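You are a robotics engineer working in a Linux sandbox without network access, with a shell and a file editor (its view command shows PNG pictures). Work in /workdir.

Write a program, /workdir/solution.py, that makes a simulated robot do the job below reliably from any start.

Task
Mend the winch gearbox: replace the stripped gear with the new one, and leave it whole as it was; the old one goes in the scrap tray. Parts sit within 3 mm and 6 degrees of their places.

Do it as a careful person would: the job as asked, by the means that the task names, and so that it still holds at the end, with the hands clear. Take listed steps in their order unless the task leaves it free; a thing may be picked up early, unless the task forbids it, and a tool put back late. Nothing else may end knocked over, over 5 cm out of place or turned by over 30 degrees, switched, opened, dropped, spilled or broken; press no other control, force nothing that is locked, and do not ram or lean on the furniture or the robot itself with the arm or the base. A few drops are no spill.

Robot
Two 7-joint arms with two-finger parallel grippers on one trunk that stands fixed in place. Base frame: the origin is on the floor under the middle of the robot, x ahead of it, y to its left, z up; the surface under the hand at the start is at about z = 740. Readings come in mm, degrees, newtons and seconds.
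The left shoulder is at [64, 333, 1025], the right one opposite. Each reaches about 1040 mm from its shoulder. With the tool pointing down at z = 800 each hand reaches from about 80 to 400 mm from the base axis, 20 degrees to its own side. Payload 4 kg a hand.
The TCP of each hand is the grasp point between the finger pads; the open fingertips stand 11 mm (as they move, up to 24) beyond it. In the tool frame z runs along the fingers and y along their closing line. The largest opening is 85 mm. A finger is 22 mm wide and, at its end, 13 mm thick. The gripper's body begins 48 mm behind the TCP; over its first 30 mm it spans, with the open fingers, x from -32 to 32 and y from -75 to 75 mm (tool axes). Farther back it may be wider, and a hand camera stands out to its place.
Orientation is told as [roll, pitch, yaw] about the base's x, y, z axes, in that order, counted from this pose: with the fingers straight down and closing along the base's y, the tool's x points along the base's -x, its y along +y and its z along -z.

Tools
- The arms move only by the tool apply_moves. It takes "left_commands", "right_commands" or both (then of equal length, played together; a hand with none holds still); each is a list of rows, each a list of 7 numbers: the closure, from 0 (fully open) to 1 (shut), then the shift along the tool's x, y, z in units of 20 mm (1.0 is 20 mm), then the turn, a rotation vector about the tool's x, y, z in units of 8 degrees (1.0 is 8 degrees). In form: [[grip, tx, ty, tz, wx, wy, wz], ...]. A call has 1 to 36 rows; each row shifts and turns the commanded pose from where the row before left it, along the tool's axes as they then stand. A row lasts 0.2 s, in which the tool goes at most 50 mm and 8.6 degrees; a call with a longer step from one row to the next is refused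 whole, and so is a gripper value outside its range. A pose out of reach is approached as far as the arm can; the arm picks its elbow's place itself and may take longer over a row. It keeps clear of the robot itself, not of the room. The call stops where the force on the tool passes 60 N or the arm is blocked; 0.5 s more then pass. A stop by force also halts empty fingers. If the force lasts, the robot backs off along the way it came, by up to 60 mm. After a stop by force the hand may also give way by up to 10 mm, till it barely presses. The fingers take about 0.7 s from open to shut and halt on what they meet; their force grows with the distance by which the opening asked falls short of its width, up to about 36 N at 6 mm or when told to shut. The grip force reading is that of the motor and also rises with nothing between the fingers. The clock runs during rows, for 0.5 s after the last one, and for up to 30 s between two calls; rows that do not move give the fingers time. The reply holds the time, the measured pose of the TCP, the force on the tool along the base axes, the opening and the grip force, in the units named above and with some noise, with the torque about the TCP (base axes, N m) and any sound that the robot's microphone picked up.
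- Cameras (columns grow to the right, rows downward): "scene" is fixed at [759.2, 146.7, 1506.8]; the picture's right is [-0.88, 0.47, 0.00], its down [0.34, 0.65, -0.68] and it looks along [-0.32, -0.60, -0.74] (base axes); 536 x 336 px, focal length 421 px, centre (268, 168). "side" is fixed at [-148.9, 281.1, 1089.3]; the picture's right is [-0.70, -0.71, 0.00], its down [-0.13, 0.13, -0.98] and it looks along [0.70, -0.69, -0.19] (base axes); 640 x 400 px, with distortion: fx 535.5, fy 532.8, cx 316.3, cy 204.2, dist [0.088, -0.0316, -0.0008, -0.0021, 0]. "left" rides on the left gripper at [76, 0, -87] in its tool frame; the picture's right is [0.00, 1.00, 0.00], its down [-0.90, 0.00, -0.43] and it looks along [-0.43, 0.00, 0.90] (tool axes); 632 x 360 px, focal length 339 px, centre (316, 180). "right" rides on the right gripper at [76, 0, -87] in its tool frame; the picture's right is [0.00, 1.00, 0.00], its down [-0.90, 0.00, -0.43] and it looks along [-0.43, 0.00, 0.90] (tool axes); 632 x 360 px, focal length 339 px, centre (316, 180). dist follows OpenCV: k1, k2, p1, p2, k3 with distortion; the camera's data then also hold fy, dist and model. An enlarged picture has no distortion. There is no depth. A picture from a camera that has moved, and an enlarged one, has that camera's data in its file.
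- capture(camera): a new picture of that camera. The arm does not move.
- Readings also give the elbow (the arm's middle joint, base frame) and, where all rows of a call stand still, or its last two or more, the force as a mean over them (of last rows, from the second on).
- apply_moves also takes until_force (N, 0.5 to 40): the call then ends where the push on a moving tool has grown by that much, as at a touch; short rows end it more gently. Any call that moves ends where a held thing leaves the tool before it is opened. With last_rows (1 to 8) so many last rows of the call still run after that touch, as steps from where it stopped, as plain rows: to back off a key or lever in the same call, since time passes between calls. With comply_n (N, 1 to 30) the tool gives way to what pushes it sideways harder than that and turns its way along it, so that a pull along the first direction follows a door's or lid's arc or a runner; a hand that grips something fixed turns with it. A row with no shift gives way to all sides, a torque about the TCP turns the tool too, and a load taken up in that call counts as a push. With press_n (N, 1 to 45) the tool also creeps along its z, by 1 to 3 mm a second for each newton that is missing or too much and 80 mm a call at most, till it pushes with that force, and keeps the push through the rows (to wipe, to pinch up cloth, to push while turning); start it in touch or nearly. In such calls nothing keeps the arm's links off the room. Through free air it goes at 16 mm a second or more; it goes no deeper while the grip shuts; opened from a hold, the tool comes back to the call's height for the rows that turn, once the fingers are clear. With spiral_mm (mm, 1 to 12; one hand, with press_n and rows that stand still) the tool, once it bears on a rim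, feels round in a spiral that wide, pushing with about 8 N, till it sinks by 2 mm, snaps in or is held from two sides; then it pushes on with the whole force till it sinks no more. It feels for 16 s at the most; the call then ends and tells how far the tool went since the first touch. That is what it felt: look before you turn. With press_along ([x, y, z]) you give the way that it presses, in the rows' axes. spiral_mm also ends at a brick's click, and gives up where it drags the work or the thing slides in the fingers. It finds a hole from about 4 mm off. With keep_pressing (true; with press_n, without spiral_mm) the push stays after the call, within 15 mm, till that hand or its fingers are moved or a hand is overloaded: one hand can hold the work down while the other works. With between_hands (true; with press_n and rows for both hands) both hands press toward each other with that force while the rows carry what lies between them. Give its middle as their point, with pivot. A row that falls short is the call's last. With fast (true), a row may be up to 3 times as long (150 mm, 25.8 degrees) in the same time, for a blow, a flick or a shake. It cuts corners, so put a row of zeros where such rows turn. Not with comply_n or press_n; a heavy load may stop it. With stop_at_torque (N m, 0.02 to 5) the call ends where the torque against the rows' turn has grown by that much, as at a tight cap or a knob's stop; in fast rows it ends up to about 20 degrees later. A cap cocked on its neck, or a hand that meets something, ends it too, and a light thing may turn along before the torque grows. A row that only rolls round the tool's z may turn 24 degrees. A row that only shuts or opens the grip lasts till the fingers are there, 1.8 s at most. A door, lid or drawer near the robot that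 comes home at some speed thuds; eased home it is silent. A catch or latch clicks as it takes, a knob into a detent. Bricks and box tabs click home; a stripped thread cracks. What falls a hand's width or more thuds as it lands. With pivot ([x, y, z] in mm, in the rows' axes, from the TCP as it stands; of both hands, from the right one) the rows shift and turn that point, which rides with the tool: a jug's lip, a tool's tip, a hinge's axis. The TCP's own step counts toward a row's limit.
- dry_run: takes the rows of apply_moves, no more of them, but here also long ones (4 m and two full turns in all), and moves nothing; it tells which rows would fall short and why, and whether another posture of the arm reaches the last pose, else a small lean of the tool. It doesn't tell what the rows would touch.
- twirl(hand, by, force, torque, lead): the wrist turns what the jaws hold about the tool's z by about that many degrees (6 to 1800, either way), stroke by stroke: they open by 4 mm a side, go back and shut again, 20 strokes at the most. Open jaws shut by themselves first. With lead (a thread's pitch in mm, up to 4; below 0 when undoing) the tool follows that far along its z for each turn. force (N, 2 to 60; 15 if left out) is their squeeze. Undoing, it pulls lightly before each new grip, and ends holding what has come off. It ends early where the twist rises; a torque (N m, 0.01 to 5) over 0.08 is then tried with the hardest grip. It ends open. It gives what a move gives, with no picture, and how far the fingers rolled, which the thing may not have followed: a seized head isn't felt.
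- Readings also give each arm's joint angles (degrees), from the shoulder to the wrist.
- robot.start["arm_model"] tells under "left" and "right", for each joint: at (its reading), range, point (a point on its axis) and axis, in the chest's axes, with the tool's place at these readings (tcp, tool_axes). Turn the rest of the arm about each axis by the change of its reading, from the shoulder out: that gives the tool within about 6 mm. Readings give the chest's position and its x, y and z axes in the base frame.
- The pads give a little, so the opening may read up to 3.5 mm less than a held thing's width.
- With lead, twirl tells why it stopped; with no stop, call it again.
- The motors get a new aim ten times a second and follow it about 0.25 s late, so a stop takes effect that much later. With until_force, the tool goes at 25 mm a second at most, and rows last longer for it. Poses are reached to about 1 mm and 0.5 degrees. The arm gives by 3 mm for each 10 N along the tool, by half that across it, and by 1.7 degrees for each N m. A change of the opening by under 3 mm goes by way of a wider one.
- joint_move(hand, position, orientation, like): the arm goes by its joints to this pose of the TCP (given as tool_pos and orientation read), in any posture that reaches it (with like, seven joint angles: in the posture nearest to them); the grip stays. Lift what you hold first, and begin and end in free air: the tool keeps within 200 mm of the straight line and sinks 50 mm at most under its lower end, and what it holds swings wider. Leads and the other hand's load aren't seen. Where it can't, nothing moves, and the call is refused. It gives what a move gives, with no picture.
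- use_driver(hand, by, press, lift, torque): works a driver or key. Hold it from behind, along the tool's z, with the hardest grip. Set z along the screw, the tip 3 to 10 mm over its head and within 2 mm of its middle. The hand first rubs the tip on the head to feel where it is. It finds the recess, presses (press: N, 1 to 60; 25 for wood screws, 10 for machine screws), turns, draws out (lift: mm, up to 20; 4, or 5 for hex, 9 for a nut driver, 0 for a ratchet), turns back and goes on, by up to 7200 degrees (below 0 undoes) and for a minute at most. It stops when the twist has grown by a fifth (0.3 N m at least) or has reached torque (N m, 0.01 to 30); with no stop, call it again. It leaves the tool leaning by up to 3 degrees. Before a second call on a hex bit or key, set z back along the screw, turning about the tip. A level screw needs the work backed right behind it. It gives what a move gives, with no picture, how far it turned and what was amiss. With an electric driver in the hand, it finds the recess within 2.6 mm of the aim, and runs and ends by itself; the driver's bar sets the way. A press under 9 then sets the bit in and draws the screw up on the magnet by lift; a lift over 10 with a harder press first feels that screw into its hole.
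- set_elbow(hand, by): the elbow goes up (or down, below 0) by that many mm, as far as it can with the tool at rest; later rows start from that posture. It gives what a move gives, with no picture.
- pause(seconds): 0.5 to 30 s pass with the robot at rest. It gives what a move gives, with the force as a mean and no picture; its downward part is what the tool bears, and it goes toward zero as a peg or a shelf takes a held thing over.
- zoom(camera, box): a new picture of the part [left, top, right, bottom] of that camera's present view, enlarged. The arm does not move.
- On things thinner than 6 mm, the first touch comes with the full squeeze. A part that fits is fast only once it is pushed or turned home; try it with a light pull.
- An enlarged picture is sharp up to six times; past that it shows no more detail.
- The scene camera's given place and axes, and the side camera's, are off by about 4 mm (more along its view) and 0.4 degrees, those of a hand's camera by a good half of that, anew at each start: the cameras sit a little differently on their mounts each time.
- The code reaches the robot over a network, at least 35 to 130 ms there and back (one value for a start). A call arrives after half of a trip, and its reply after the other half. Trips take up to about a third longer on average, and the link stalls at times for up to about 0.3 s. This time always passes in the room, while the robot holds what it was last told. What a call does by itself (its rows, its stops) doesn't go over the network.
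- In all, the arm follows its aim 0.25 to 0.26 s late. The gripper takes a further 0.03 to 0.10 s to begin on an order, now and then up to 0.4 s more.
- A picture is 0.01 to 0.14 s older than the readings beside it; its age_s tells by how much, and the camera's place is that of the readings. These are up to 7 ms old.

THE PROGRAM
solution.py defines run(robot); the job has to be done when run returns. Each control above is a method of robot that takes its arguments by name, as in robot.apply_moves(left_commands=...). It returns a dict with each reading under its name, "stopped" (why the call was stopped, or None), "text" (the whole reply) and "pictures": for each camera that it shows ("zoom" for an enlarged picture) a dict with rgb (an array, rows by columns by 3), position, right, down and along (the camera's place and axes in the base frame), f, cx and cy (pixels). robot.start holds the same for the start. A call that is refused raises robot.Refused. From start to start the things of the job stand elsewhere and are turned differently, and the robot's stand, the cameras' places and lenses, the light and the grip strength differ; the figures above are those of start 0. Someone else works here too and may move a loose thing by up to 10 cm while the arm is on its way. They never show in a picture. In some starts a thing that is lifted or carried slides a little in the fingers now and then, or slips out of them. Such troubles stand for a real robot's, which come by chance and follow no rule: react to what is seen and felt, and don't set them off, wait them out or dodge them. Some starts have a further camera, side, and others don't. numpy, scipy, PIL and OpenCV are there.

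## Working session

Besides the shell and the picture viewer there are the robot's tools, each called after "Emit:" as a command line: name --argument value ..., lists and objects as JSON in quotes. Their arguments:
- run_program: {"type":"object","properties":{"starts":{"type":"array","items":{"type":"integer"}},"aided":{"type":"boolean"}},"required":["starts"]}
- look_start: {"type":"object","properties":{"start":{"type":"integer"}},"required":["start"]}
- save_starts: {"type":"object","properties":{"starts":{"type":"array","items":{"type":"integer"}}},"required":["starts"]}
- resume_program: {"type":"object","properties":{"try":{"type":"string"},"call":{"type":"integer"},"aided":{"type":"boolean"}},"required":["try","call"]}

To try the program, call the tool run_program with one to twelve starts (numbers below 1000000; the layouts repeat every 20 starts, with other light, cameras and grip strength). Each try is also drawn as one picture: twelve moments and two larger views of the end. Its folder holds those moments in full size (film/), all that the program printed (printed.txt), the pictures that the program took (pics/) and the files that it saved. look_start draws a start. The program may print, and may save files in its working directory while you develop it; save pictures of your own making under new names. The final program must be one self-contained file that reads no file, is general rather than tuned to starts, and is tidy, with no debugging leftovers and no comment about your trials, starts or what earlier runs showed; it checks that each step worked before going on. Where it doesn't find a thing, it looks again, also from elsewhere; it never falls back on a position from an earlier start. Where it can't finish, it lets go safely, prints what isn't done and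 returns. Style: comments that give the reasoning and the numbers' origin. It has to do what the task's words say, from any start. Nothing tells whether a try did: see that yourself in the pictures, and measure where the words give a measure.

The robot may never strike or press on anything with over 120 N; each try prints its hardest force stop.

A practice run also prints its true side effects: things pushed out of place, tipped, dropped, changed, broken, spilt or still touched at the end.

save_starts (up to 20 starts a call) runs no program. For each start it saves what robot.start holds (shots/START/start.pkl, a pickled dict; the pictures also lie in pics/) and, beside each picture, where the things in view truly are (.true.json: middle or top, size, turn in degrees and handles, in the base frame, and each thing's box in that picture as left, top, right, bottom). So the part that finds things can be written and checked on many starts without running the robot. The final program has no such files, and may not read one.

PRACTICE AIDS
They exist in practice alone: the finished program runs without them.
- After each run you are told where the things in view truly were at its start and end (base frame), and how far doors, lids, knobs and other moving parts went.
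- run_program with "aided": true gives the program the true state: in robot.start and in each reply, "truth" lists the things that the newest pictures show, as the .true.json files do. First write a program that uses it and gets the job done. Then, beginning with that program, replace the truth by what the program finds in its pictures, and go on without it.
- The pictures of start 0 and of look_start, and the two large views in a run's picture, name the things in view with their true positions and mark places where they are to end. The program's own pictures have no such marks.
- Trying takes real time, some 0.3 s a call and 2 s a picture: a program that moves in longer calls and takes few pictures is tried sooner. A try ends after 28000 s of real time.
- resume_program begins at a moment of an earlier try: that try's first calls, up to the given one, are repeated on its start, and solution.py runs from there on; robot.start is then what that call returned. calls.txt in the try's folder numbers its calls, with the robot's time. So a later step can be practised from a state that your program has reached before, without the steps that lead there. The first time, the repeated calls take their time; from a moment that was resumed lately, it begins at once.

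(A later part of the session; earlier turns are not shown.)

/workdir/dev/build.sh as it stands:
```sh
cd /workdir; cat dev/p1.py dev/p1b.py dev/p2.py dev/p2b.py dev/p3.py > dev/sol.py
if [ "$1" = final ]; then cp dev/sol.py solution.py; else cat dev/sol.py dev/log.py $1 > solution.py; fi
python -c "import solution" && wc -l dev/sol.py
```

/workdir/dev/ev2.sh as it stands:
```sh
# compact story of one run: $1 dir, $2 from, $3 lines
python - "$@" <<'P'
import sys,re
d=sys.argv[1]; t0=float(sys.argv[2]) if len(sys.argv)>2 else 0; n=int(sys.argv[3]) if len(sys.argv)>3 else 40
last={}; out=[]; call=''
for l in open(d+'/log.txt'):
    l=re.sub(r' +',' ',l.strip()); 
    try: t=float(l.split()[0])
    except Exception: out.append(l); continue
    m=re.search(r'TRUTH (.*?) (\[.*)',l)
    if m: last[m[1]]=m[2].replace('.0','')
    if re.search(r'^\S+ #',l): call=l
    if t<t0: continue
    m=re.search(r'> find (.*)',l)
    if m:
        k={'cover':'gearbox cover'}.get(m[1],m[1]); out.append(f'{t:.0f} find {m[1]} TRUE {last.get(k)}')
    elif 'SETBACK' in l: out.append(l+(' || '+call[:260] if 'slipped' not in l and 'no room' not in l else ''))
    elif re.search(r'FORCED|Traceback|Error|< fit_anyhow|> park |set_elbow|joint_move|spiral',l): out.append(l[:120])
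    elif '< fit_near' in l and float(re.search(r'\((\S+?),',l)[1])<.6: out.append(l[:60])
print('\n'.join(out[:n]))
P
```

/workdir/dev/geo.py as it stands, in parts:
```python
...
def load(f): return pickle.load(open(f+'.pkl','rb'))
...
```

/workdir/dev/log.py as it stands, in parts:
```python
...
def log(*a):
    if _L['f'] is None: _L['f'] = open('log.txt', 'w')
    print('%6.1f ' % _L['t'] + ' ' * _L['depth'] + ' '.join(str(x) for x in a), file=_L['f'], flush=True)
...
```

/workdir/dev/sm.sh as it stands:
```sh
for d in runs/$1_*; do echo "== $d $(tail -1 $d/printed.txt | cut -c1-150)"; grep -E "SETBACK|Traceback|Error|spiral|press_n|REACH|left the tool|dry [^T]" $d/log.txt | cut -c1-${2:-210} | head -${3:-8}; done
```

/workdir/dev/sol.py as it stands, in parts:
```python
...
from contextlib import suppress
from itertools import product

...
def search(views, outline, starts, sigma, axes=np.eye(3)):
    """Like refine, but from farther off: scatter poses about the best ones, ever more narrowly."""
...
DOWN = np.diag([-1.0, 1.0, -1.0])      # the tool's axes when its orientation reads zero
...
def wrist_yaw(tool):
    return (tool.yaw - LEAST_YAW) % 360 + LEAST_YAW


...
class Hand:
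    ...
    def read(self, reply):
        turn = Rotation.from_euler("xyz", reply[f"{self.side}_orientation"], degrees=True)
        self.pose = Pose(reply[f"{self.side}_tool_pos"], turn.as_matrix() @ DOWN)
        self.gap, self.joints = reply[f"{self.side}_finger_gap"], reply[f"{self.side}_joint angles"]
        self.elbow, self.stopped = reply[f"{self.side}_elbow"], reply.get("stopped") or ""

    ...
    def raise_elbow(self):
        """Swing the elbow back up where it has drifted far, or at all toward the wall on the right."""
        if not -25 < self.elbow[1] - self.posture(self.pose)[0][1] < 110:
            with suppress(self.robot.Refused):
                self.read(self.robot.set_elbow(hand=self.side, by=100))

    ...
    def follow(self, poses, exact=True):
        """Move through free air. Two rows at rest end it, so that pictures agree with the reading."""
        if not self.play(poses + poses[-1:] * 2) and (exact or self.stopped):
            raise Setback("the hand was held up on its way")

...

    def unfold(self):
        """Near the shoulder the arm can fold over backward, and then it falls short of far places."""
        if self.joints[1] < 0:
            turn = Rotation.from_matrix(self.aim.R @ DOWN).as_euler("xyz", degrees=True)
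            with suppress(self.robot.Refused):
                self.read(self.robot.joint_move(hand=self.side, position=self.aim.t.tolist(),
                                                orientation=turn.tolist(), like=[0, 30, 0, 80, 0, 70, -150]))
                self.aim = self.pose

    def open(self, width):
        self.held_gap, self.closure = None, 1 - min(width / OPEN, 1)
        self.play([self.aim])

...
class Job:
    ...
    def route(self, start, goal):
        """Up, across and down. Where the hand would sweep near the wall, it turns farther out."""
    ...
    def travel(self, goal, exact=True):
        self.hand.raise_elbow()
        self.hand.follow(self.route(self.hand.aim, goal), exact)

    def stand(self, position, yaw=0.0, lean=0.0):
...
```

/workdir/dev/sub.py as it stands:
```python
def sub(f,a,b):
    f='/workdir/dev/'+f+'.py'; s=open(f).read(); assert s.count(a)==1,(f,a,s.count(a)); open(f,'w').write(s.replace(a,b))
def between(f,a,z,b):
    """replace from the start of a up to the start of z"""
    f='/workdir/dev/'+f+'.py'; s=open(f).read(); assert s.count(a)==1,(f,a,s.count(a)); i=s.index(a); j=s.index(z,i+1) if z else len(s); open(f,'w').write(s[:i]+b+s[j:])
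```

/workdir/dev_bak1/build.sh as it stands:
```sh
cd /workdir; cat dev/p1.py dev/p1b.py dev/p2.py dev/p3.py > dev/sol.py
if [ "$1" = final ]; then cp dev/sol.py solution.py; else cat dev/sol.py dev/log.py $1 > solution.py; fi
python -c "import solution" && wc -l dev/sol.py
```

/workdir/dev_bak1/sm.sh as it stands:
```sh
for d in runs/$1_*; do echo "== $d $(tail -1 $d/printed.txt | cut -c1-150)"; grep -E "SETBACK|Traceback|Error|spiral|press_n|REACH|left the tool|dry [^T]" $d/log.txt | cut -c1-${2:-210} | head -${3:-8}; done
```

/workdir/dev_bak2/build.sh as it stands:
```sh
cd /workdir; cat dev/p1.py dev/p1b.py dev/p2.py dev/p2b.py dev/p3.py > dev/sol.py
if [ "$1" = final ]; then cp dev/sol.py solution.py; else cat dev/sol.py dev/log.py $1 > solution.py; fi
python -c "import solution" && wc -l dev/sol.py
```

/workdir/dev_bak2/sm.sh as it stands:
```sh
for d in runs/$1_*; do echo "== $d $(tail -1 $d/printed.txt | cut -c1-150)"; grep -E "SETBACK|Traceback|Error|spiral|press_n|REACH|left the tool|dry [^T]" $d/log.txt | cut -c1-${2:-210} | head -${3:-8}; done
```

```bash
cd /workdir; bash dev/sm.sh 022; awk '$1>=120 && $1<=200' runs/022_start407/log.txt | sed -e 's/  */ /g' | cut -c1-260 | head -70
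```

```text
== runs/022_start407 The gearbox is mended.
   4.4   #2 set_elbow {'hand': 'right', 'by': 100} [261.2, -378.1, 1002.9] [0.0, 0.0, 0.0] F [0.6, -0.8, -0.8] gap 85.2   REACH an: row 1 
  16.0   #9 set_elbow {'hand': 'right', 'by': 100} [539.3, -384.2, 887.2] [-0.1, 0.1, -29.9] F [0.1, -1.0, -0.4] gap 85.2  elb inf/121 J22,39,47,94,-31,61,-176  REACH an: row 1 
  73.6   #43 set_elbow {'hand': 'right', 'by': 100} [574.7, -147.0, 863.9] [0.1, -12.8, -0.1] F [0.0, 0.2, 0.6] gap 48.6  elb 400/105 J48,40,41,96,-32,43,-175  REACH an: row 1 
  80.8   #47 set_elbow {'hand': 'right', 'by': 100} [605.6, -222.8, 879.1] [-0.1, 0.1, 0.1] F [0.2, -0.2, 0.1] gap 85.3  elb 341/84 J29,44,33,78,-25,65,-173  REACH an: row 1 
 134.2   #79 set_elbow {'hand': 'right', 'by': 100} [450.8, -447.1, 905.3] [0.0, 25.2, 0.2] F [0.2, 0.1, 0.0] gap 85.1  elb 187/43 J-2,40,18,83,-4,83,-160  REACH an: row 1 
 167.7  #93 set_elbow {'hand': 'right', 'by': 100} [393.6, -482.0, 798.4] [0.1, -12.0, -116.2] F [0.1, -0.3, 0.4] gap 17.9  elb 115/-31 J-22,33,-9,119,31,34,51  REACH an: row 1 
 196.0   #105 set_elbow {'hand': 'right', 'by': 100} [538.2, -378.3, 903.0] [0.2, 0.1, 0.2] F [-0.5, -0.9, -0.6] gap 29.5  elb 204/24 J2,31,12,92,-8,57,-167  REACH an: row 1 
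 201.2   #108 set_elbow {'hand': 'right', 'by': 100} [574.8, -145.7, 864.4] [0.0, -12.8, -0.1] F [-0.3, 0.2, -0.7] gap 29.5  elb 401/106 J48,40,42,96,-33,44,-174  REACH an: row 1 
== runs/022_start411 The gearbox is mended.
 168.0   #93 set_elbow {'hand': 'right', 'by': 100} [589.6, -477.8, 848.7] [0.0, -0.1, -4.0] F [0.3, 0.2, 0.8] gap 30.1  elb 265/40 J-7,44,16,81,-13,57,-158  REACH an: row 1 
== runs/022_start427 The gearbox is mended.
   6.7  #3 set_elbow {'hand': 'right', 'by': 100} [479.8, -413.4, 1039.4] [0.0, 0.0, 0.0] F [-0.6, -0.6, -0.4] gap 85.3   REACH an: row 1 
  10.8   #7 set_elbow {'hand': 'right', 'by': 100} [479.8, -413.4, 1039.3] [0.0, 0.0, 0.0] F [-0.8, 0.0, -0.4] gap 85.3  elb inf/-38 J-27,19,-22,87,7,76,-175  REACH an: row 1 
  15.1   #10 set_elbow {'hand': 'right', 'by': 100} [538.9, -381.4, 886.4] [0.0, 0.1, -30.0] F [-0.9, 0.4, -0.1] gap 85.3  elb inf/123 J23,39,48,94,-32,62,-176  REACH an: row 1 
  23.9   #15 set_elbow {'hand': 'right', 'by': 100} [539.2, -320.0, 896.5] [0.0, -0.1, 0.2] F [0.2, 0.8, 0.4] gap 85.3  elb inf/61 J18,33,26,94,-16,57,-166  REACH an: row 1 
  75.2   #45 set_elbow {'hand': 'right', 'by': 100} [577.8, -150.0, 866.5] [0.1, -12.8, 0.1] F [0.3, -0.7, -0.8] gap 48.9  elb 405/113 J48,40,44,96,-34,44,-172  REACH an: row 1 
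  82.5   #49 set_elbow {'hand': 'right', 'by': 100} [609.6, -224.9, 880.3] [0.2, 0.0, 0.1] F [-0.1, -0.5, -0.3] gap 85.3  elb 323/68 J25,44,28,77,-21,65,-175  REACH an: row 1 
 194.7   #105 set_elbow {'hand': 'right', 'by': 100} [538.8, -378.7, 902.9] [-0.2, -0.1, -0.1] F [0.3, 0.8, 0.5] gap 28.9  elb 231/51 J9,32,22,93,-14,58,-162  REACH an: row 1 
 199.9   #108 set_elbow {'hand': 'right', 'by': 100} [578.2, -149.7, 864.8] [-0.2, -12.9, 0.1] F [1.0, 0.1, 1.1] gap 28.9  elb 408/114 J49,41,44,96,-34,44,-172  REACH an: row 1 
== runs/022_start431 The gearbox is mended.
 175.7   #99 set_elbow {'hand': 'right', 'by': 100} [624.2, -250.3, 866.0] [-0.2, -15.0, 0.0] F [1.0, 0.1, -0.3] gap 28.9  elb 412/70 J26,38,26,94,-23,38,-170  REACH an: row 1 
 184.4   SETBACK the cover has been moved
 209.7   #121 set_elbow {'hand': 'right', 'by': 100} [575.0, -254.3, 867.6] [-0.1, -15.1, 0.1] F [-0.1, 0.2, 0.2] gap 85.3  elb 404/65 J28,32,27,104,-23,33,-169  REACH an: row 1 
 238.4   #136 3 {'press_n': 8, 'spiral_mm': 3} [588.8, -492.3, 832.4] [-0.2, 0.2, 0.0] F [-0.3, 0.9, 0.0] gap 35.9  elb 296/81 J-1,47,30,81,-25,58,-144 stopped in row 3 (right hand): it sank and bears again, or
 122.7 #70 16 [351.0, -371.2, 960.0] [0.2, 2.3, 0.3] F [-0.1, -0.3, -0.2] gap 85.1 elb 229/34 J36,7,50,119,-6,59,-163 
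 122.7 look v20 (360, 632) <[ 351. -371.2 960. ] y0.3 t2.3>
 122.7 < find_tray v20 (0.74,<[ 384.4 -373.2 739.1] y65.0 t0.0>) cpu 0.3
 122.7 < find_tray v20 cpu 0.3
 122.7 < scrap_old_gear True cpu 0.3
 122.7 > fit_new_gear
 122.7 > find new gear
 123.8 #72 1 [351.0, -371.2, 960.0] [0.2, 2.2, 0.3] F [0.7, -0.2, 0.7] gap 85.1 elb 229/34 J36,7,50,119,-6,59,-163 
 126.2 #73 9 [349.7, -361.6, 1034.4] [0.0, 12.1, 0.2] F [-0.3, 0.0, -0.2] gap 85.1 elb 244/48 J36,10,49,102,-5,83,-166 
 126.2 look v21 (360, 632) <[ 349.7 -361.6 1034.4] y0.2 t12.1>
 126.2 < find_spots (v21) ((0.48,[ 385.9 -478.6 769.1]),(0.46,[ 349.9 -146.6 769.1]),(0.39,[ 231.9 -188.6 769.1]),(0.37,[ 233.9 -440.6 769.1])) cpu 0.0
 129.8 #75 14 [385.3, -446.9, 860.3] [0.1, 0.3, 0.2] F [0.9, 0.7, -1.3] gap 85.1 elb 236/86 J12,25,43,122,-25,43,-133 
 129.8 look v22 (360, 632) <[ 385.3 -446.9 860.3] y0.2 t0.3>
 132.5 #77 10 [450.6, -447.1, 905.2] [0.0, 25.2, 0.2] F [1.0, 0.1, 0.3] gap 85.1 elb 256/113 J11,45,44,83,-17,86,-146 
 132.5 look v23 (360, 632) <[ 450.6 -447.1 905.2] y0.2 t25.2>
 134.2 #79 set_elbow {'hand': 'right', 'by': 100} [450.8, -447.1, 905.3] [0.0, 25.2, 0.2] F [0.2, 0.1, 0.0] gap 85.1 elb 187/43 J-2,40,18,83,-4,83,-160 REACH an: row 1 
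 137.2 #80 12 [355.8, -402.4, 869.5] [0.0, -12.8, 0.1] F [0.0, 0.2, 0.2] gap 85.1 elb 189/10 J-8,10,11,139,-18,20,-145 
 137.2 look v24 (360, 632) <[ 355.8 -402.4 869.5] y0.1 t12.8>
 139.7 #82 9 [385.1, -447.7, 883.0] [0.0, -0.1, 0.2] F [0.2, 0.9, -0.1] gap 85.1 elb 183/26 J-6,19,18,120,-8,43,-151 
 139.7 look v25 (360, 632) <[ 385.1 -447.7 883. ] y0.2 t0.1>
 139.7 < find_spots (v22,v23,v24,v25) ((0.30,[ 393.9 -484.6 747.1])) cpu 0.5
 139.7 > fit_anyhow (v22,v23,v24,v25) [ 393.9 -484.6 747.1]
 139.7 < fit_teeth (v22,v23,v24,v25) (0.87,<[ 391.5 -486.4 739.8] y3.6 t0.1>) cpu 4.9
 139.7 < fit_anyhow (0.87,<[ 391.5 -486.4 739.8] y3.6 t0.1>) cpu 4.9
 139.7 > pick new gear
 139.7 dry True
 148.2 #85 1 [385.1, -447.7, 883.0] [0.0, -0.1, 0.2] F [-0.4, 0.1, -0.8] gap 29.5 elb 183/26 J-6,19,18,120,-8,43,-151 
 156.1 #86 36 [396.2, -416.7, 880.3] [0.1, -11.1, -137.0] F [0.0, 0.4, 0.3] gap 29.5 elb 92/-90 J-32,28,-35,112,28,56,25 
 159.2 #87 13 [397.4, -473.6, 820.9] [-0.1, -12.0, -116.3] F [-0.6, 1.7, -0.1] gap 29.5 elb 56/-98 J-37,34,-33,117,43,46,38 
 159.2 look v26 (360, 632) <[ 397.4 -473.6 820.9] y-116.3 t12.0>
 159.2 < pregrasp (0.87,<[ 391.7 -486.8 739.2] y3.6 t0.1>)
 161.0 #89 5 [395.5, -478.6, 798.2] [-0.1, -12.0, -116.3] F [0.1, -0.6, 0.2] gap 29.5 elb 48/-99 J-36,37,-30,118,46,42,36 
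 163.2 #90 8 {'until_force': 5} [393.7, -481.8, 777.5] [0.1, -12.0, -116.2] F [-0.2, 0.2, -0.2] gap 29.5 elb 47/-94 J-34,39,-27,119,50,39,33 
 164.3 #91 1 [393.7, -481.6, 776.4] [0.1, -12.0, -116.2] F [0.0, 0.4, 0.2] gap 17.9 elb 49/-92 J-34,40,-27,120,50,39,32 
 166.1 TRUTH new gear [391.0, -487.0, 773.0] yaw 153.0 tilt 0
 166.1 #92 6 {'until_force': 20} [393.5, -482.0, 798.5] [0.1, -12.0, -116.2] F [0.9, -0.2, 0.1] gap 17.9 elb 50/-96 J-36,37,-30,119,46,42,36 
 167.7 #93 set_elbow {'hand': 'right', 'by': 100} [393.6, -482.0, 798.4] [0.1, -12.0, -116.2] F [0.1, -0.3, 0.4] gap 17.9 elb 115/-31 J-22,33,-9,119,31,34,51 REACH an: row 1 
 175.5 TRUTH new gear [515.0, -380.0, 823.0] yaw -59.0 tilt 0
 175.5 #94 36 [510.8, -383.5, 848.7] [0.2, -11.9, 37.9] F [0.2, -1.2, 0.1] gap 17.9 elb 219/65 J6,31,26,111,-37,40,-96 
 178.1 TRUTH new gear [536.0, -378.0, 822.0] yaw -95.0 tilt 0
 178.1 #95 10 [531.8, -377.7, 847.1] [0.1, -11.8, 1.1] F [0.1, 0.1, -0.3] gap 17.9 elb 280/103 J20,34,40,111,-42,37,-134 
 178.1 > check_hold
 178.1 look v27 (360, 632) <[ 531.8 -377.7 847.1] y1.1 t11.8>
 178.1 > insert <[ 538. -378.6 778.1] y120.7 t0.0> 18.50
 180.2 TRUTH new gear [537.0, -377.0, 815.0] yaw -90.0 tilt 0
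 180.2 #97 3 [532.7, -377.5, 840.7] [0.0, -11.7, 6.4] F [-0.2, -0.2, -0.3] gap 17.9 elb 271/97 J18,34,37,111,-42,36,-128 
 183.8 TRUTH new gear [538.0, -378.0, 790.0] yaw -90.0 tilt 1
 183.8 #98 14 {'until_force': 5} [533.1, -378.5, 815.5] [-0.4, -11.9, 6.4] F [0.8, -0.5, 0.7] gap 17.9 elb 264/92 J16,37,34,112,-46,32,-125 stopped in row 14 (right hand): the force on the tool changed by as much as was asked; the commanded pose now lies on th
 183.8 > let_go
 184.8 #99 1 [532.2, -377.5, 815.6] [-0.4, -11.9, 6.4] F [-0.6, -0.6, 0.4] gap 29.5 elb 264/91 J16,36,34,112,-46,32,-125 
 186.5 #100 6 [525.7, -378.5, 850.5] [-0.4, -11.9, 6.4] F [-0.6, -0.1, 0.8] gap 29.5 elb 271/95 J19,32,38,112,-41,36,-129 
 186.5 < fit_new_gear False cpu 8.5
 186.5 > fit_new_gear
 186.5 > find new gear
 189.3 #101 11 [501.9, -302.1, 886.8] [0.3, -14.8, 0.1] F [-0.8, 0.1, -0.6] gap 29.5 elb 312/99 J38,26,46,118,-36,34,-149 
 189.3 look v28 (360, 632) <[ 501.9 -302.1 886.8] y0.1 t14.8>
 192.0 #103 10 [537.9, -378.2, 902.8] [0.2, 0.0, 0.3] F [0.3, 0.3, 0.3] gap 29.5 elb 297/118 J23,37,47,93,-30,63,-147 
 192.0 look v29 (360, 632) <[ 537.9 -378.2 902.8] y0.3 t0.2>
 192.0 > fit_near (v28,v29) <[ 538. -378.2 778. ] y120.8 t0.1>
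 192.0 < fit_teeth (v28,v29) (0.89,<[ 537.9 -378.2 778.2] y120.0 t0.1>) cpu 1.8
 192.0 < fit_near (0.89,<[ 537.9 -378.2 778.2] y120.0 t0.1>) cpu 1.8
 192.0 < fit_new_gear True cpu 2.0
 192.0 > put_cover_back
 192.0 > find cover
 196.0 #105 set_elbow {'hand': 'right', 'by': 100} [538.2, -378.3, 903.0] [0.2, 0.1, 0.2] F [-0.5, -0.9, -0.6] gap 29.5 elb 204/24 J2,31,12,92,-8,57,-167 REACH an: row 1 
 199.9 #106 17 [575.0, -146.4, 864.1] [-0.1, -12.8, -0.1] F [-0.1, 0.0, -0.2] gap 29.5 elb 431/136 J53,43,51,96,-41,47,-168 
 199.9 look v30 (360, 632) <[ 575. -146.4 864.1] y-0.1 t12.8>
```

```bash
cd /workdir; python - <<'P'
import pickle,json,glob,numpy as np
s=pickle.load(open('shots/0/start.pkl','rb'))
print(s['arm_model']['right']['range'])
for k in range(20):
    T={}
    for f in glob.glob(f'shots/{k}/pics/*.true.json'):
        d=json.load(open(f)); d=d if isinstance(d,list) else d.get('things',d)
        for t in d:
            if 'centre' in t: T[t['name']]=np.array(t['centre'])
    c=T['gearbox cover']; w=c[1]-153
    s=pickle.load(open(f'shots/{k}/start.pkl','rb'))
    print(k,'box',c[:2],'wall',w,'gear',T.get('new gear',[0,0])[:2],'from wall',T.get('new gear',[0,0])[1]-w,'tray',T.get('scrap tray',[0,0])[:2],T.get('scrap tray',[0,0])[1]-w, s['chest position'])
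P
```

```text
[[-175.0, 175.0], [-126.0, 126.0], [-175.0, 175.0], [2.0, 145.0], [-175.0, 175.0], [-117.0, 117.0], [-175.0, 175.0]]
0 box [ 538. -442.] wall -595.0 gear [ 376. -360.] from wall 235.0 tray [ 353. -489.] 106.0 [0.1, -0.1, 1025.0]
1 box [ 638. -442.] wall -595.0 gear [ 532. -450.] from wall 145.0 tray [ 422. -430.] 165.0 [0.0, -0.0, 1025.0]
2 box [ 638. -492.] wall -645.0 gear [ 528. -438.] from wall 207.0 tray [ 470. -534.] 111.0 [0.0, 0.1, 1024.9]
3 box [ 638. -342.] wall -495.0 gear [ 533. -263.] from wall 232.0 tray [ 468. -396.] 99.0 [-0.2, -0.1, 1024.8]
4 box [ 538. -492.] wall -645.0 gear [ 434. -418.] from wall 227.0 tray [ 399. -545.] 100.0 [0.1, 0.1, 1024.9]
5 box [ 688. -492.] wall -645.0 gear [ 542. -444.] from wall 201.0 tray [0, 0] 645.0 [-0.1, 0.1, 1024.7]
6 box [ 538. -392.] wall -545.0 gear [ 449. -473.] from wall 72.0 tray [ 321. -421.] 124.0 [0.1, 0.1, 1024.8]
7 box [ 538. -392.] wall -545.0 gear [ 392. -486.] from wall 59.0 tray [ 386. -373.] 172.0 [-0.0, -0.1, 1024.9]
8 box [ 588. -442.] wall -595.0 gear [ 411. -405.] from wall 190.0 tray [ 441. -495.] 100.0 [-0.1, 0.0, 1024.8]
9 box [ 538. -342.] wall -495.0 gear [ 462. -326.] from wall 169.0 tray [ 332. -319.] 176.0 [0.1, -0.1, 1024.7]
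10 box [ 588. -342.] wall -495.0 gear [ 347. -343.] from wall 152.0 tray [ 463. -319.] 176.0 [-0.1, -0.1, 1024.7]
11 box [ 588. -492.] wall -645.0 gear [ 516. -556.] from wall 89.0 tray [ 403. -466.] 179.0 [0.1, -0.1, 1024.7]
12 box [ 638. -442.] wall -595.0 gear [ 734. -514.] from wall 81.0 tray [ 498. -434.] 161.0 [0.0, -0.0, 1024.7]
13 box [ 688. -392.] wall -545.0 gear [ 570. -308.] from wall 237.0 tray [ 547. -435.] 110.0 [0.0, -0.1, 1024.9]
14 box [ 538. -442.] wall -595.0 gear [ 473. -536.] from wall 59.0 tray [ 394. -402.] 193.0 [-0.0, -0.0, 1024.7]
15 box [ 538. -342.] wall -495.0 gear [ 379. -260.] from wall 235.0 tray [ 364. -393.] 102.0 [-0.0, 0.1, 1024.9]
16 box [ 488. -392.] wall -545.0 gear [ 273. -316.] from wall 229.0 tray [ 346. -428.] 117.0 [-0.0, -0.0, 1024.8]
17 box [ 488. -442.] wall -595.0 gear [ 255. -486.] from wall 109.0 tray [ 380. -409.] 186.0 [-0.1, -0.0, 1024.7]
18 box [ 538. -392.] wall -545.0 gear [ 369. -356.] from wall 189.0 tray [ 421. -462.] 83.0 [0.0, 0.0, 1024.9]
19 box [ 638. -442.] wall -595.0 gear [ 374. -391.] from wall 204.0 tray [ 483. -441.] 154.0 [0.1, -0.1, 1024.8]
```

```bash
cd /workdir/dev; python - <<'P'
from sub import *
between('p2','    def unfold(self):','    def open(self, width):','''    def change_posture(self, like):
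        """Keep the tool's pose, but bring the joints as near as may be to these angles."""
        turn = Rotation.from_matrix(self.aim.R @ DOWN).as_euler("xyz", degrees=True)
        with suppress(self.robot.Refused):
            self.read(self.robot.joint_move(hand=self.side, position=self.aim.t.tolist(), orientation=turn.tolist(),
                                            like=np.array(like, float).tolist()))
            self.aim = self.pose

    def unfold(self):
        """Near the shoulder the arm can fold over backward, and then it falls short of far places."""
        if self.joints[1] < 0:
            self.change_posture([0, 30, 0, 80, 0, 70, -150])

    def swing_elbow_in(self):
        """Away from the wall on the right. The third joint tells the swing; the other odd ones share in it."""
        if self.joints[2] < 5:
            self.change_posture(self.joints + (25 - self.joints[2]) * np.array([0.7, 0, 1, 0, -0.7, 0, 0.7]))

''')
sub('p3','''        self.hand.raise_elbow()
        self.hand.follow(self.route(self.hand.aim, goal), exact)
''','''        """A wrist that turns left drags the elbow toward the wall, 0.5 mm a degree, so a long turn goes in legs."""
        self.hand.raise_elbow()
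        poses = self.route(self.hand.aim, goal)
        for legs_left, leg in groupby(poses, lambda pose: max(0, wrist_yaw(goal) - wrist_yaw(pose)) // 80):
            self.hand.follow(list(leg), exact)
            if legs_left:
                self.hand.swing_elbow_in()
''')
sub('p1','from itertools import product','from itertools import groupby, product')
P
cd ..; bash dev/build.sh
```

```text
1255 dev/sol.py
```

Emit:
run_program --starts '[407,414]' --aided true

```text
start 407: the program ran to its end; ended at 249 s after 134 calls; force stops 0; side effects: none; picture: runs/023_start407/film.png
truly, at the start (base frame, mm): new gear middle [392.0, -487.0, 751.0], turned 153.0 degrees; gearbox cover middle [538.0, -392.0, 800.0], turned -90.0 degrees; stripped gear middle [538.0, -378.0, 790.0], turned -90.0 degrees; scrap tray top [386.0, -374.0, 744.0], turned 157.0 degrees; scrap tray middle [386.0, -374.0, 751.0], turned 157.0 degrees; folded orange t-shirt middle [405.0, -152.0, 771.0], turned -89.0 degrees; folded orange t-shirt middle [408.0, -148.0, 750.0], turned -91.0 degrees; microfiber cloth middle [594.0, -4.0, 759.0]
truly, at the end (base frame, mm): new gear middle [538.0, -378.0, 790.0], turned -91.0 degrees; gearbox cover middle [538.0, -392.0, 800.0], turned -90.0 degrees; stripped gear middle [384.0, -373.0, 755.0], turned -86.0 degrees; scrap tray top [386.0, -374.0, 744.0], turned 157.0 degrees; scrap tray middle [386.0, -374.0, 751.0], turned 157.0 degrees; folded orange t-shirt middle [405.0, -152.0, 771.0], turned -89.0 degrees; folded orange t-shirt middle [408.0, -148.0, 750.0], turned -91.0 degrees
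The gearbox is mended.

start 414: the program ran to its end; ended at 258 s after 131 calls; force stops 0; side effects: none; picture: runs/023_start414/film.png
truly, at the start (base frame, mm): new gear middle [473.0, -537.0, 751.0], turned 170.0 degrees; gearbox cover middle [538.0, -442.0, 800.0], turned -90.0 degrees; stripped gear middle [538.0, -428.0, 790.0], turned -90.0 degrees; scrap tray top [394.0, -402.0, 744.0], turned -112.0 degrees; folded orange t-shirt middle [405.0, -202.0, 771.0], turned -89.0 degrees; folded orange t-shirt middle [408.0, -198.0, 750.0], turned -91.0 degrees; microfiber cloth middle [594.0, -54.0, 759.0]; scrap tray middle [394.0, -402.0, 751.0], turned -112.0 degrees
truly, at the end (base frame, mm): new gear middle [538.0, -428.0, 790.0], turned -62.0 degrees; gearbox cover middle [538.0, -442.0, 800.0], turned -90.0 degrees; stripped gear middle [393.0, -403.0, 755.0], turned -86.0 degrees; scrap tray top [394.0, -402.0, 744.0], turned -112.0 degrees; scrap tray middle [394.0, -402.0, 751.0], turned -112.0 degrees; folded orange t-shirt middle [405.0, -202.0, 771.0], turned -89.0 degrees; folded orange t-shirt middle [408.0, -198.0, 750.0], turned -91.0 degrees
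The gearbox is mended.
```

```bash
cd /workdir; for s in 407 414; do awk '/> pick new gear/{f=1} /> insert/{f=0} f' runs/023_start$s/log.txt | grep -E "#|pick" | sed -e 's/  */ /g' | cut -c1-230; done; python - <<'P'
import re,glob
for d in sorted(glob.glob('runs/02[23]_*')):
    m=[int(x) for x in re.findall(r'elb (-?\d+)/',open(d+'/log.txt').read())]
    print(d,min(m))
P
```

```text
 140.4 > pick new gear
 150.3 #85 1 [384.5, -447.5, 883.1] [-0.1, -0.3, -0.1] F [0.0, 0.2, 0.5] gap 29.7 elb 195/38 J-2,19,23,120,-11,43,-148 
 152.1 #86 6 [385.0, -416.9, 884.1] [-0.1, -0.3, -0.1] F [-1.2, 0.1, -0.7] gap 29.7 elb 205/35 J3,18,23,121,-10,42,-154 
 155.5 #87 14 [389.7, -416.3, 878.8] [0.0, -3.9, 83.3] F [-0.1, 0.4, -0.2] gap 29.7 elb 161/2 J-16,19,2,120,-7,43,-73 
 157.5 #88 joint_move {'hand': 'right', 'position': [389.8900465611286, -417.48269434085523, 878.3545681115593], 'orientation': [-0.01661255226178784, -4.162993856852968, 83.62446932167983], 'like': [-0.5500000000000025, 18.8, 25.
 160.7 #89 13 [393.1, -418.1, 878.8] [0.1, -7.7, 160.3] F [-0.4, 0.3, 0.7] gap 29.7 elb 174/16 J-9,23,9,113,-5,52,1 
 165.7 #90 22 [397.9, -473.1, 818.8] [0.1, -12.1, -115.9] F [-0.4, -0.2, 0.7] gap 29.7 elb 145/-10 J-15,30,-2,118,22,36,59 
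 167.4 #92 5 [394.1, -478.4, 797.2] [0.1, -12.1, -115.9] F [0.1, -0.3, 0.6] gap 29.7 elb 138/-10 J-15,33,-1,120,24,32,58 
 169.6 #93 8 {'until_force': 5} [394.2, -482.5, 774.8] [0.0, -12.1, -115.9] F [0.2, -0.7, 0.3] gap 29.7 elb 137/-3 J-14,36,0,120,25,28,56 
 170.8 #94 1 [394.2, -482.8, 775.1] [0.1, -12.1, -115.9] F [1.1, 0.2, 0.1] gap 17.8 elb 137/-3 J-14,36,0,120,25,28,56 
 172.5 #95 6 {'until_force': 20} [393.6, -483.0, 797.3] [0.1, -12.1, -115.9] F [0.7, -0.3, -0.5] gap 17.8 elb 138/-7 J-16,33,-1,120,24,32,58 
 180.5 #96 36 [511.2, -384.8, 847.8] [-0.2, -11.9, 38.2] F [-0.4, -0.4, -0.4] gap 17.8 elb 243/88 J12,33,35,111,-44,43,-90 
 183.1 #97 10 [532.4, -377.8, 847.4] [-0.3, -12.0, 1.5] F [0.2, 0.0, -0.4] gap 17.8 elb 302/124 J25,36,47,111,-48,40,-128 
 151.0 > pick new gear
 160.6 #84 1 [461.4, -497.0, 886.7] [-0.2, -0.1, 0.0] F [0.4, -0.1, 0.8] gap 30.6 elb 244/66 J-2,29,30,104,-18,52,-140 
 164.5 #85 16 [467.4, -467.7, 880.9] [0.1, -3.5, 70.6] F [0.3, 0.2, 0.0] gap 30.6 elb 200/19 J-14,28,10,104,-11,50,-79 
 167.8 #86 13 [473.3, -467.2, 881.5] [0.0, -7.6, 148.2] F [-0.8, 0.7, 1.0] gap 30.6 elb 152/-24 J-25,33,-8,95,3,60,-15 
 170.2 #87 joint_move {'hand': 'right', 'position': [473.6017295071607, -467.4566592606054, 880.3602360251433], 'orientation': [0.025463647957799908, -7.726387648887101, 148.40291736780685], 'like': [-1.8099999999999987, 32.9, 25.
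 175.2 #88 22 [480.4, -525.4, 821.6] [0.1, -12.2, -126.7] F [0.5, -0.1, 0.5] gap 30.6 elb 195/21 J-11,39,10,98,7,47,67 
 177.0 #90 5 [477.9, -529.1, 798.8] [0.1, -12.2, -126.7] F [0.1, -0.2, 0.5] gap 30.6 elb 191/23 J-11,41,10,99,7,44,67 
 179.3 #91 8 {'until_force': 5} [474.9, -532.3, 776.8] [0.1, -12.2, -126.7] F [0.0, 0.4, 0.4] gap 30.6 elb 185/22 J-12,43,10,100,8,41,67 
 180.3 #92 1 [475.2, -532.8, 777.3] [0.1, -12.2, -126.7] F [-0.6, 0.1, 0.1] gap 17.1 elb 185/23 J-12,43,10,100,7,41,67 
 182.1 #93 6 {'until_force': 20} [475.3, -533.1, 799.6] [0.2, -12.2, -126.8] F [0.3, 0.6, -0.1] gap 17.1 elb 190/24 J-12,41,10,99,8,44,67 
 190.1 #94 36 [526.6, -432.9, 849.1] [-0.1, -12.3, 29.9] F [-0.1, 0.9, -0.9] gap 17.1 elb 313/130 J14,39,50,108,-54,51,-86 
 192.5 #95 9 [533.5, -428.6, 847.8] [0.1, -12.1, 0.7] F [0.7, 0.1, 0.2] gap 17.1 elb 356/154 J24,41,58,110,-57,48,-116 
runs/022_start407 47
runs/022_start411 259
runs/022_start427 117
runs/022_start431 253
runs/023_start407 137
runs/023_start414 152
```

```bash
cd /workdir; bash dev/build.sh dev/hook.py
```

```text
1255 dev/sol.py
```

Emit:
run_program --starts '[222,230,232,307]' --aided true

```text
start 222: the program ran to its end; ended at 322 s after 178 calls; force stops 0; side effects: none; picture: runs/024_start222/film.png
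truly, at the start (base frame, mm): new gear middle [527.0, -438.0, 751.0], turned 50.0 degrees; gearbox cover middle [638.0, -492.0, 800.0], turned -90.0 degrees; stripped gear middle [638.0, -478.0, 790.0], turned -90.0 degrees; scrap tray top [470.0, -534.0, 744.0], turned 2.0 degrees; scrap tray middle [470.0, -534.0, 751.0], turned 2.0 degrees; folded orange t-shirt middle [505.0, -252.0, 771.0], turned -89.0 degrees; folded orange t-shirt middle [508.0, -248.0, 750.0], turned -91.0 degrees; microfiber cloth middle [694.0, -104.0, 759.0]
truly, at the end (base frame, mm): new gear middle [638.0, -478.0, 790.0], turned 49.0 degrees; gearbox cover middle [638.0, -493.0, 800.0], turned -90.0 degrees; stripped gear middle [470.0, -535.0, 755.0], turned -67.0 degrees; scrap tray top [470.0, -534.0, 744.0], turned 2.0 degrees; scrap tray middle [470.0, -534.0, 751.0], turned 2.0 degrees; folded orange t-shirt middle [505.0, -252.0, 771.0], turned -89.0 degrees; folded orange t-shirt middle [508.0, -248.0, 750.0], turned -91.0 degrees
The gearbox is mended.

start 230: the program ran to its end; ended at 640 s after 270 calls; force stops 0; side effects: none; picture: runs/024_start230/film.png
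truly, at the start (base frame, mm): new gear middle [347.0, -343.0, 751.0], turned -23.0 degrees; gearbox cover middle [588.0, -342.0, 800.0], turned -90.0 degrees; stripped gear middle [588.0, -328.0, 790.0], turned -90.0 degrees; scrap tray top [463.0, -319.0, 744.0], turned -177.0 degrees; folded orange t-shirt middle [455.0, -102.0, 771.0], turned -89.0 degrees; folded orange t-shirt middle [458.0, -98.0, 750.0], turned -91.0 degrees; scrap tray middle [463.0, -319.0, 751.0], turned -177.0 degrees; microfiber cloth middle [644.0, 46.0, 759.0]
truly, at the end (base frame, mm): new gear middle [588.0, -329.0, 790.0], turned 132.0 degrees; gearbox cover middle [588.0, -343.0, 800.0], turned -90.0 degrees; stripped gear middle [458.0, -318.0, 755.0], turned -85.0 degrees; scrap tray top [458.0, -320.0, 744.0], turned -178.0 degrees; scrap tray middle [458.0, -320.0, 751.0], turned -178.0 degrees; folded orange t-shirt middle [455.0, -102.0, 771.0], turned -89.0 degrees; folded orange t-shirt middle [458.0, -98.0, 750.0], turned -91.0 degrees; microfiber cloth middle [644.0, 46.0, 759.0]; gearbox leaflet middle [841.0, -211.0, 873.0], turned -86.0 degrees
The gearbox is mended.

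start 232: the program ran to its end; ended at 325 s after 175 calls; force stops 0; side effects: none; picture: runs/024_start232/film.png
truly, at the start (base frame, mm): new gear middle [734.0, -514.0, 751.0], turned -86.0 degrees; gearbox cover middle [638.0, -442.0, 800.0], turned -90.0 degrees; stripped gear middle [638.0, -428.0, 790.0], turned -90.0 degrees; scrap tray top [498.0, -434.0, 744.0], turned -30.0 degrees; folded orange t-shirt middle [505.0, -202.0, 771.0], turned -89.0 degrees; folded orange t-shirt middle [508.0, -198.0, 750.0], turned -91.0 degrees; scrap tray middle [498.0, -434.0, 751.0], turned -30.0 degrees; microfiber cloth middle [694.0, -54.0, 759.0]
truly, at the end (base frame, mm): new gear middle [638.0, -428.0, 790.0], turned -62.0 degrees; gearbox cover middle [638.0, -442.0, 800.0], turned -90.0 degrees; stripped gear middle [498.0, -435.0, 755.0], turned -87.0 degrees; scrap tray top [498.0, -434.0, 744.0], turned -30.0 degrees; scrap tray middle [498.0, -434.0, 751.0], turned -30.0 degrees; folded orange t-shirt middle [505.0, -202.0, 771.0], turned -89.0 degrees; folded orange t-shirt middle [508.0, -198.0, 750.0], turned -91.0 degrees
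The gearbox is mended.

start 307: the program ran to its end; ended at 666 s after 287 calls; force stops 0; side effects: none; picture: runs/024_start307/film.png
truly, at the start (base frame, mm): new gear middle [392.0, -486.0, 751.0], turned 153.0 degrees; gearbox cover middle [538.0, -392.0, 800.0], turned -90.0 degrees; stripped gear middle [538.0, -378.0, 790.0], turned -90.0 degrees; scrap tray top [386.0, -373.0, 744.0], turned 157.0 degrees; folded orange t-shirt middle [405.0, -152.0, 771.0], turned -89.0 degrees; folded orange t-shirt middle [408.0, -148.0, 750.0], turned -91.0 degrees; scrap tray middle [386.0, -373.0, 751.0], turned 157.0 degrees; microfiber cloth middle [594.0, -4.0, 759.0]
truly, at the end (base frame, mm): new gear middle [538.0, -378.0, 790.0], turned 173.0 degrees; gearbox cover middle [538.0, -392.0, 800.0], turned -90.0 degrees; stripped gear middle [390.0, -371.0, 757.0], turned -100.0 degrees; scrap tray top [386.0, -373.0, 744.0], turned 157.0 degrees; scrap tray middle [386.0, -373.0, 751.0], turned 157.0 degrees; folded orange t-shirt middle [405.0, -152.0, 771.0], turned -89.0 degrees; folded orange t-shirt middle [408.0, -148.0, 750.0], turned -91.0 degrees
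The gearbox is mended.
```

```bash
cd /workdir; for s in 222 230 232 307; do echo == $s; bash dev/ev2.sh runs/024_start$s 0 60 | grep -v set_elbow; done
```

```text
== 222
30 find cover TRUE [638, -492, 800] yaw -90 tilt 0
37.4 > park cover
55.1 FORCED DROP cover
60.4 SETBACK the part slipped out of the fingers
63 find cover TRUE [709, -369, 762] yaw -90 tilt 0
81.3 < fit_anyhow (0.78,<[ 709.3 -369.2 739.4] y-0.5 t0.1>) cpu 3.8
91 find stripped gear TRUE [638, -478, 790] yaw -90 tilt 0
112.3 FORCED DROP old
115.9 SETBACK the part slipped out of the fingers
123 find stripped gear TRUE [582, -492, 751] yaw -75 tilt 0
138.8 < fit_anyhow (0.71,<[ 581.7 -492.6 739.7] y-2.3 t0.4>) cpu 4.8
175 find new gear TRUE [527, -438, 751] yaw 50 tilt 0
194.6 < fit_anyhow (0.88,<[ 527.2 -438. 739.9] y-2.0 t0.2>) cpu 5.2
213.3 FORCED DROP new
217.3 SETBACK the part slipped out of the fingers
220 find new gear TRUE [513, -439, 751] yaw 59 tilt 0
236.9 < fit_anyhow (0.87,<[ 513.1 -439. 739.9] y6.7 t0.2>) cpu 5.1
269 find new gear TRUE [638, -478, 790] yaw 49 tilt 0
275 find cover TRUE [709, -369, 762] yaw -90 tilt 0
309 find cover TRUE [638, -493, 800] yaw -90 tilt 0
== 230
19.0 #4 joint_move {'hand': 'right', 'position': [480.0, -301.2, 1040.0], 'orientation': [0.0, 0.0, 0.0], 'like': [0.0, 
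48 find cover TRUE [588, -342, 800] yaw -90 tilt 0
54.7 > park cover
77.7 FORCED DROP cover
81.4 SETBACK the part slipped out of the fingers
84 find cover TRUE [610, -265, 794] yaw -95 tilt 31
102.5 < fit_anyhow (0.60,<[ 602.4 -273.3 774.7] y-8.6 t30.6>) cpu 34.9
146.4 < fit_anyhow (0.16,<[ 492.7 -160.6 742.7] y-90.6 t88.8>) cpu 34.3
192.6 < fit_anyhow (0.20,<[ 455.7 -162. 744.6] y-87.5 t88.2>) cpu 36.5
192.6 > park cover
248 find cover TRUE [658, -173, 762] yaw -90 tilt 0
266 find stripped gear TRUE [588, -328, 790] yaw -90 tilt 0
307 find new gear TRUE [347, -343, 751] yaw -23 tilt 0
324.8 < fit_anyhow (0.78,<[ 347. -342.9 740.5] y-6.3 t0.2>) cpu 4.3
342.9 FORCED DROP new
347.3 SETBACK the part slipped out of the fingers
350 find new gear TRUE [458, -343, 765] yaw -25 tilt 47
368.7 < fit_anyhow (0.58,<[ 460. -335. 757.7] y1.6 t46.8>) cpu 36.0
415.2 < fit_anyhow (0.00,None) cpu 30.7
464.2 > park new gear
484.7 SETBACK the fingers met something over the new gear || 484.7 #192 8 {'until_force': 5} [456.6, -339.1, 781.4] [-0.4, -6.7, 76.4] F [-0.7, 0.0, -0.4] gap 54.6 elb 173/47 J6,36,18,118,-35,31,-65 stopped in row 8 (right hand): the force on the tool changed by as much as was asked; the commanded pose now lies on the r
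488 find new gear TRUE [454, -345, 764] yaw -27 tilt 41
495.7 > park new gear
514.5 #205 joint_move {'hand': 'right', 'position': [446.29121857402237, -352.04613073466976, 881.4369829613388], 'orien
543 find new gear TRUE [599, -176, 751] yaw 138 tilt 0
583 find new gear TRUE [588, -329, 790] yaw 132 tilt 0
589 find cover TRUE [658, -173, 762] yaw -90 tilt 0
== 232
19.6 #4 joint_move {'hand': 'right', 'position': [480.0, -322.8, 1040.0], 'orientation': [0.0, 0.0, 0.0], 'like': [0.0, 
47 find cover TRUE [638, -442, 800] yaw -90 tilt 0
53.7 > park cover
72.5 FORCED DROP cover
76.7 SETBACK the part slipped out of the fingers
80 find cover TRUE [638, -442, 801] yaw -90 tilt 0
97.0 < fit_anyhow (0.65,<[ 638.3 -442.3 778.3] y-0.0 t0.3>) cpu 3.5
97.0 > park cover
123 find cover TRUE [704, -271, 762] yaw -90 tilt 0
137 find stripped gear TRUE [638, -428, 790] yaw -90 tilt 0
157.9 FORCED DROP old
161.5 SETBACK the part slipped out of the fingers
168 find stripped gear TRUE [615, -435, 795] yaw -83 tilt 20
186.7 < fit_anyhow (0.71,<[ 611.6 -434.5 783.9] y-10.5 t19.7>) cpu 5.1
223 find new gear TRUE [734, -514, 751] yaw -86 tilt 0
239.7 < fit_anyhow (0.87,<[ 734.2 -514.2 739.6] y0.4 t0.1>) cpu 5.1
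271 find new gear TRUE [638, -428, 790] yaw -62 tilt 0
276 find cover TRUE [704, -271, 762] yaw -90 tilt 0
313 find cover TRUE [638, -442, 800] yaw -90 tilt 0
== 307
19.1 #4 joint_move {'hand': 'right', 'position': [480.0, -321.5, 1040.0], 'orientation': [0.0, 0.0, 0.0], 'like': [0.0, 
46 find cover TRUE [538, -392, 800] yaw -90 tilt 0
53.2 > park cover
72.0 FORCED DROP cover
77.3 SETBACK the part slipped out of the fingers
80 find cover TRUE [670, -226, 761] yaw -76 tilt 145
98.9 < fit_anyhow (0.64,<[ 681.8 -222.5 780.4] y14.5 t145.0>) cpu 33.8
144.6 < fit_anyhow (0.24,<[ 427.8 -211.6 745.9] y-89.9 t89.5>) cpu 33.4
189.5 < fit_anyhow (0.24,<[ 424.8 -211.7 743.9] y-86.6 t88.6>) cpu 36.0
189.5 > park cover
248 find cover TRUE [604, -247, 769] yaw -15 tilt 90
258.1 > park cover
287 find cover TRUE [612, -225, 762] yaw -15 tilt 0
297.1 < fit_near (0.38,<[ 612.2 -219.9 752.2] y75.5 t33.5>) 
319.6 < fit_anyhow (0.72,<[ 611.3 -224.9 740.2] y75.4 t0.6>) cpu 4.0
331 find stripped gear TRUE [538, -378, 790] yaw -90 tilt 0
351.6 FORCED DROP old
355.7 SETBACK the part slipped out of the fingers
363 find stripped gear TRUE [475, -394, 753] yaw -134 tilt 126
380.0 < fit_anyhow (0.76,<[ 468. -388.9 760.1] y173.5 t126.3>) cpu 32.7
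443 find new gear TRUE [392, -486, 751] yaw 153 tilt 0
460.8 < fit_anyhow (0.90,<[ 392.3 -486.4 740.2] y3.7 t0.2>) cpu 5.0
475.1 #195 joint_move {'hand': 'right', 'position': [390.26774499614095, -419.2159206712397, 879.4835271701752], 'orient
483.6 SETBACK the new gear has been moved || 483.6 #197 22 [399.6, -479.1, 822.6] [0.2, -12.4, -131.5] F [-0.2, -0.1, 0.4] gap 29.6 elb 135/-15 J-18,31,-4,114,20,42,46
487 find new gear TRUE [460, -490, 751] yaw 160 tilt 0
499.3 < fit_near (0.00,None) cpu 1.8
517.1 < fit_anyhow (0.89,<[ 460.6 -489.6 740. ] y-3.0 t0.2>) cpu 5.2
545.4 FORCED DROP new
549.5 SETBACK the part slipped out of the fingers
552 find new gear TRUE [461, -439, 751] yaw 174 tilt 0
574.5 < fit_anyhow (0.92,<[ 461.3 -438.5 740. ] y-3.0 t0.3>) cpu 5.4
608 find new gear TRUE [538, -378, 790] yaw 173 tilt 0
613 find cover TRUE [612, -225, 762] yaw -15 tilt 0
653 find cover TRUE [538, -392, 800] yaw -90 tilt 0
```

```bash
cd /workdir/dev; cp -r ../dev ../dev_bak3; awk 'length>118{print FILENAME": "FNR": "length}' p1.py p1b.py p2.py p2b.py p3.py; python -m pyflakes sol.py 2>&1 | head; python - <<'P'
import ast,re
s=open('sol.py').read(); t=ast.parse(s)
names=set()
for n in ast.walk(t):
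    if isinstance(n,(ast.FunctionDef,ast.ClassDef)): names.add(n.name)
    if isinstance(n,ast.Name) and isinstance(n.ctx,ast.Store) and n.id.isupper(): names.add(n.id)
    if isinstance(n,ast.alias): names.add(n.asname or n.name)
    if isinstance(n,ast.Attribute) and isinstance(n.ctx,ast.Store): names.add(n.attr)
print([n for n in names if len(re.findall(r'\b'+n+r'\b',s))<2])
P
cd ..; python - <<'P'
# support of fit_anyhow / fit_near results against their true error
import re,glob,numpy as np
rows=[]
for d in sorted(glob.glob('runs/02[0-4]_*')):
    try: L=open(d+'/log.txt').read().split('\n')
    except: continue
    T={};part=None
    for l in L:
        m=re.search(r'TRUTH (.*?) \[(.*?)\]',l)
        if m: T[m[1]]=np.array(eval(m[2]))
        m=re.search(r'> find (.*)',l)
        if m: part={'cover':'gearbox cover'}.get(m[1],m[1])
        m=re.search(r'< (fit_anyhow|fit_near)\s+\((\S+?),<\[(.*?)\]',l)
        if m and part in T:
            p=np.array(m[3].split(),float); e=np.linalg.norm(p-T[part]); r=22 if 'cover' in part else 11
            rows.append((part,float(m[2]),abs(e-r),d[-12:],m[1]))
for part in ('gearbox cover','new gear','stripped gear'):
    print(part,'right',np.percentile([r[1] for r in rows if r[0]==part and r[2]<2.5],[0,5,25,50]).round(2),'wrong',sorted([(r[1],round(r[2]),r[3]) for r in rows if r[0]==part and r[2]>=2.5])[::-1][:6])
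P
```

```text
p2.py: 76: 122
p2b.py: 101: 119
p3.py: 108: 121
p3.py: 171: 120
python3.13: No module named pyflakes
['__matmul__']
gearbox cover right [0.59 0.6  0.65 0.7 ] wrong [(0.38, 11, '024_start307'), (0.33, 58, '020_start222'), (0.29, 197, '020_start224'), (0.25, 207, '020_start225'), (0.24, 224, '024_start307'), (0.24, 221, '024_start307')]
new gear right [0.2  0.45 0.58 0.87] wrong [(0.9, 83, '020_start232'), (0.55, 122, '020_start232'), (0.55, 120, '020_start232'), (0.55, 120, '020_start232'), (0.54, 121, '020_start232'), (0.54, 120, '020_start232')]
stripped gear right [0.46 0.51 0.61 0.76] wrong [(0.45, 231, '020_start222'), (0.44, 232, '020_start222'), (0.44, 231, '020_start222'), (0.44, 230, '020_start222'), (0.44, 230, '020_start222'), (0.44, 230, '020_start222')]
```

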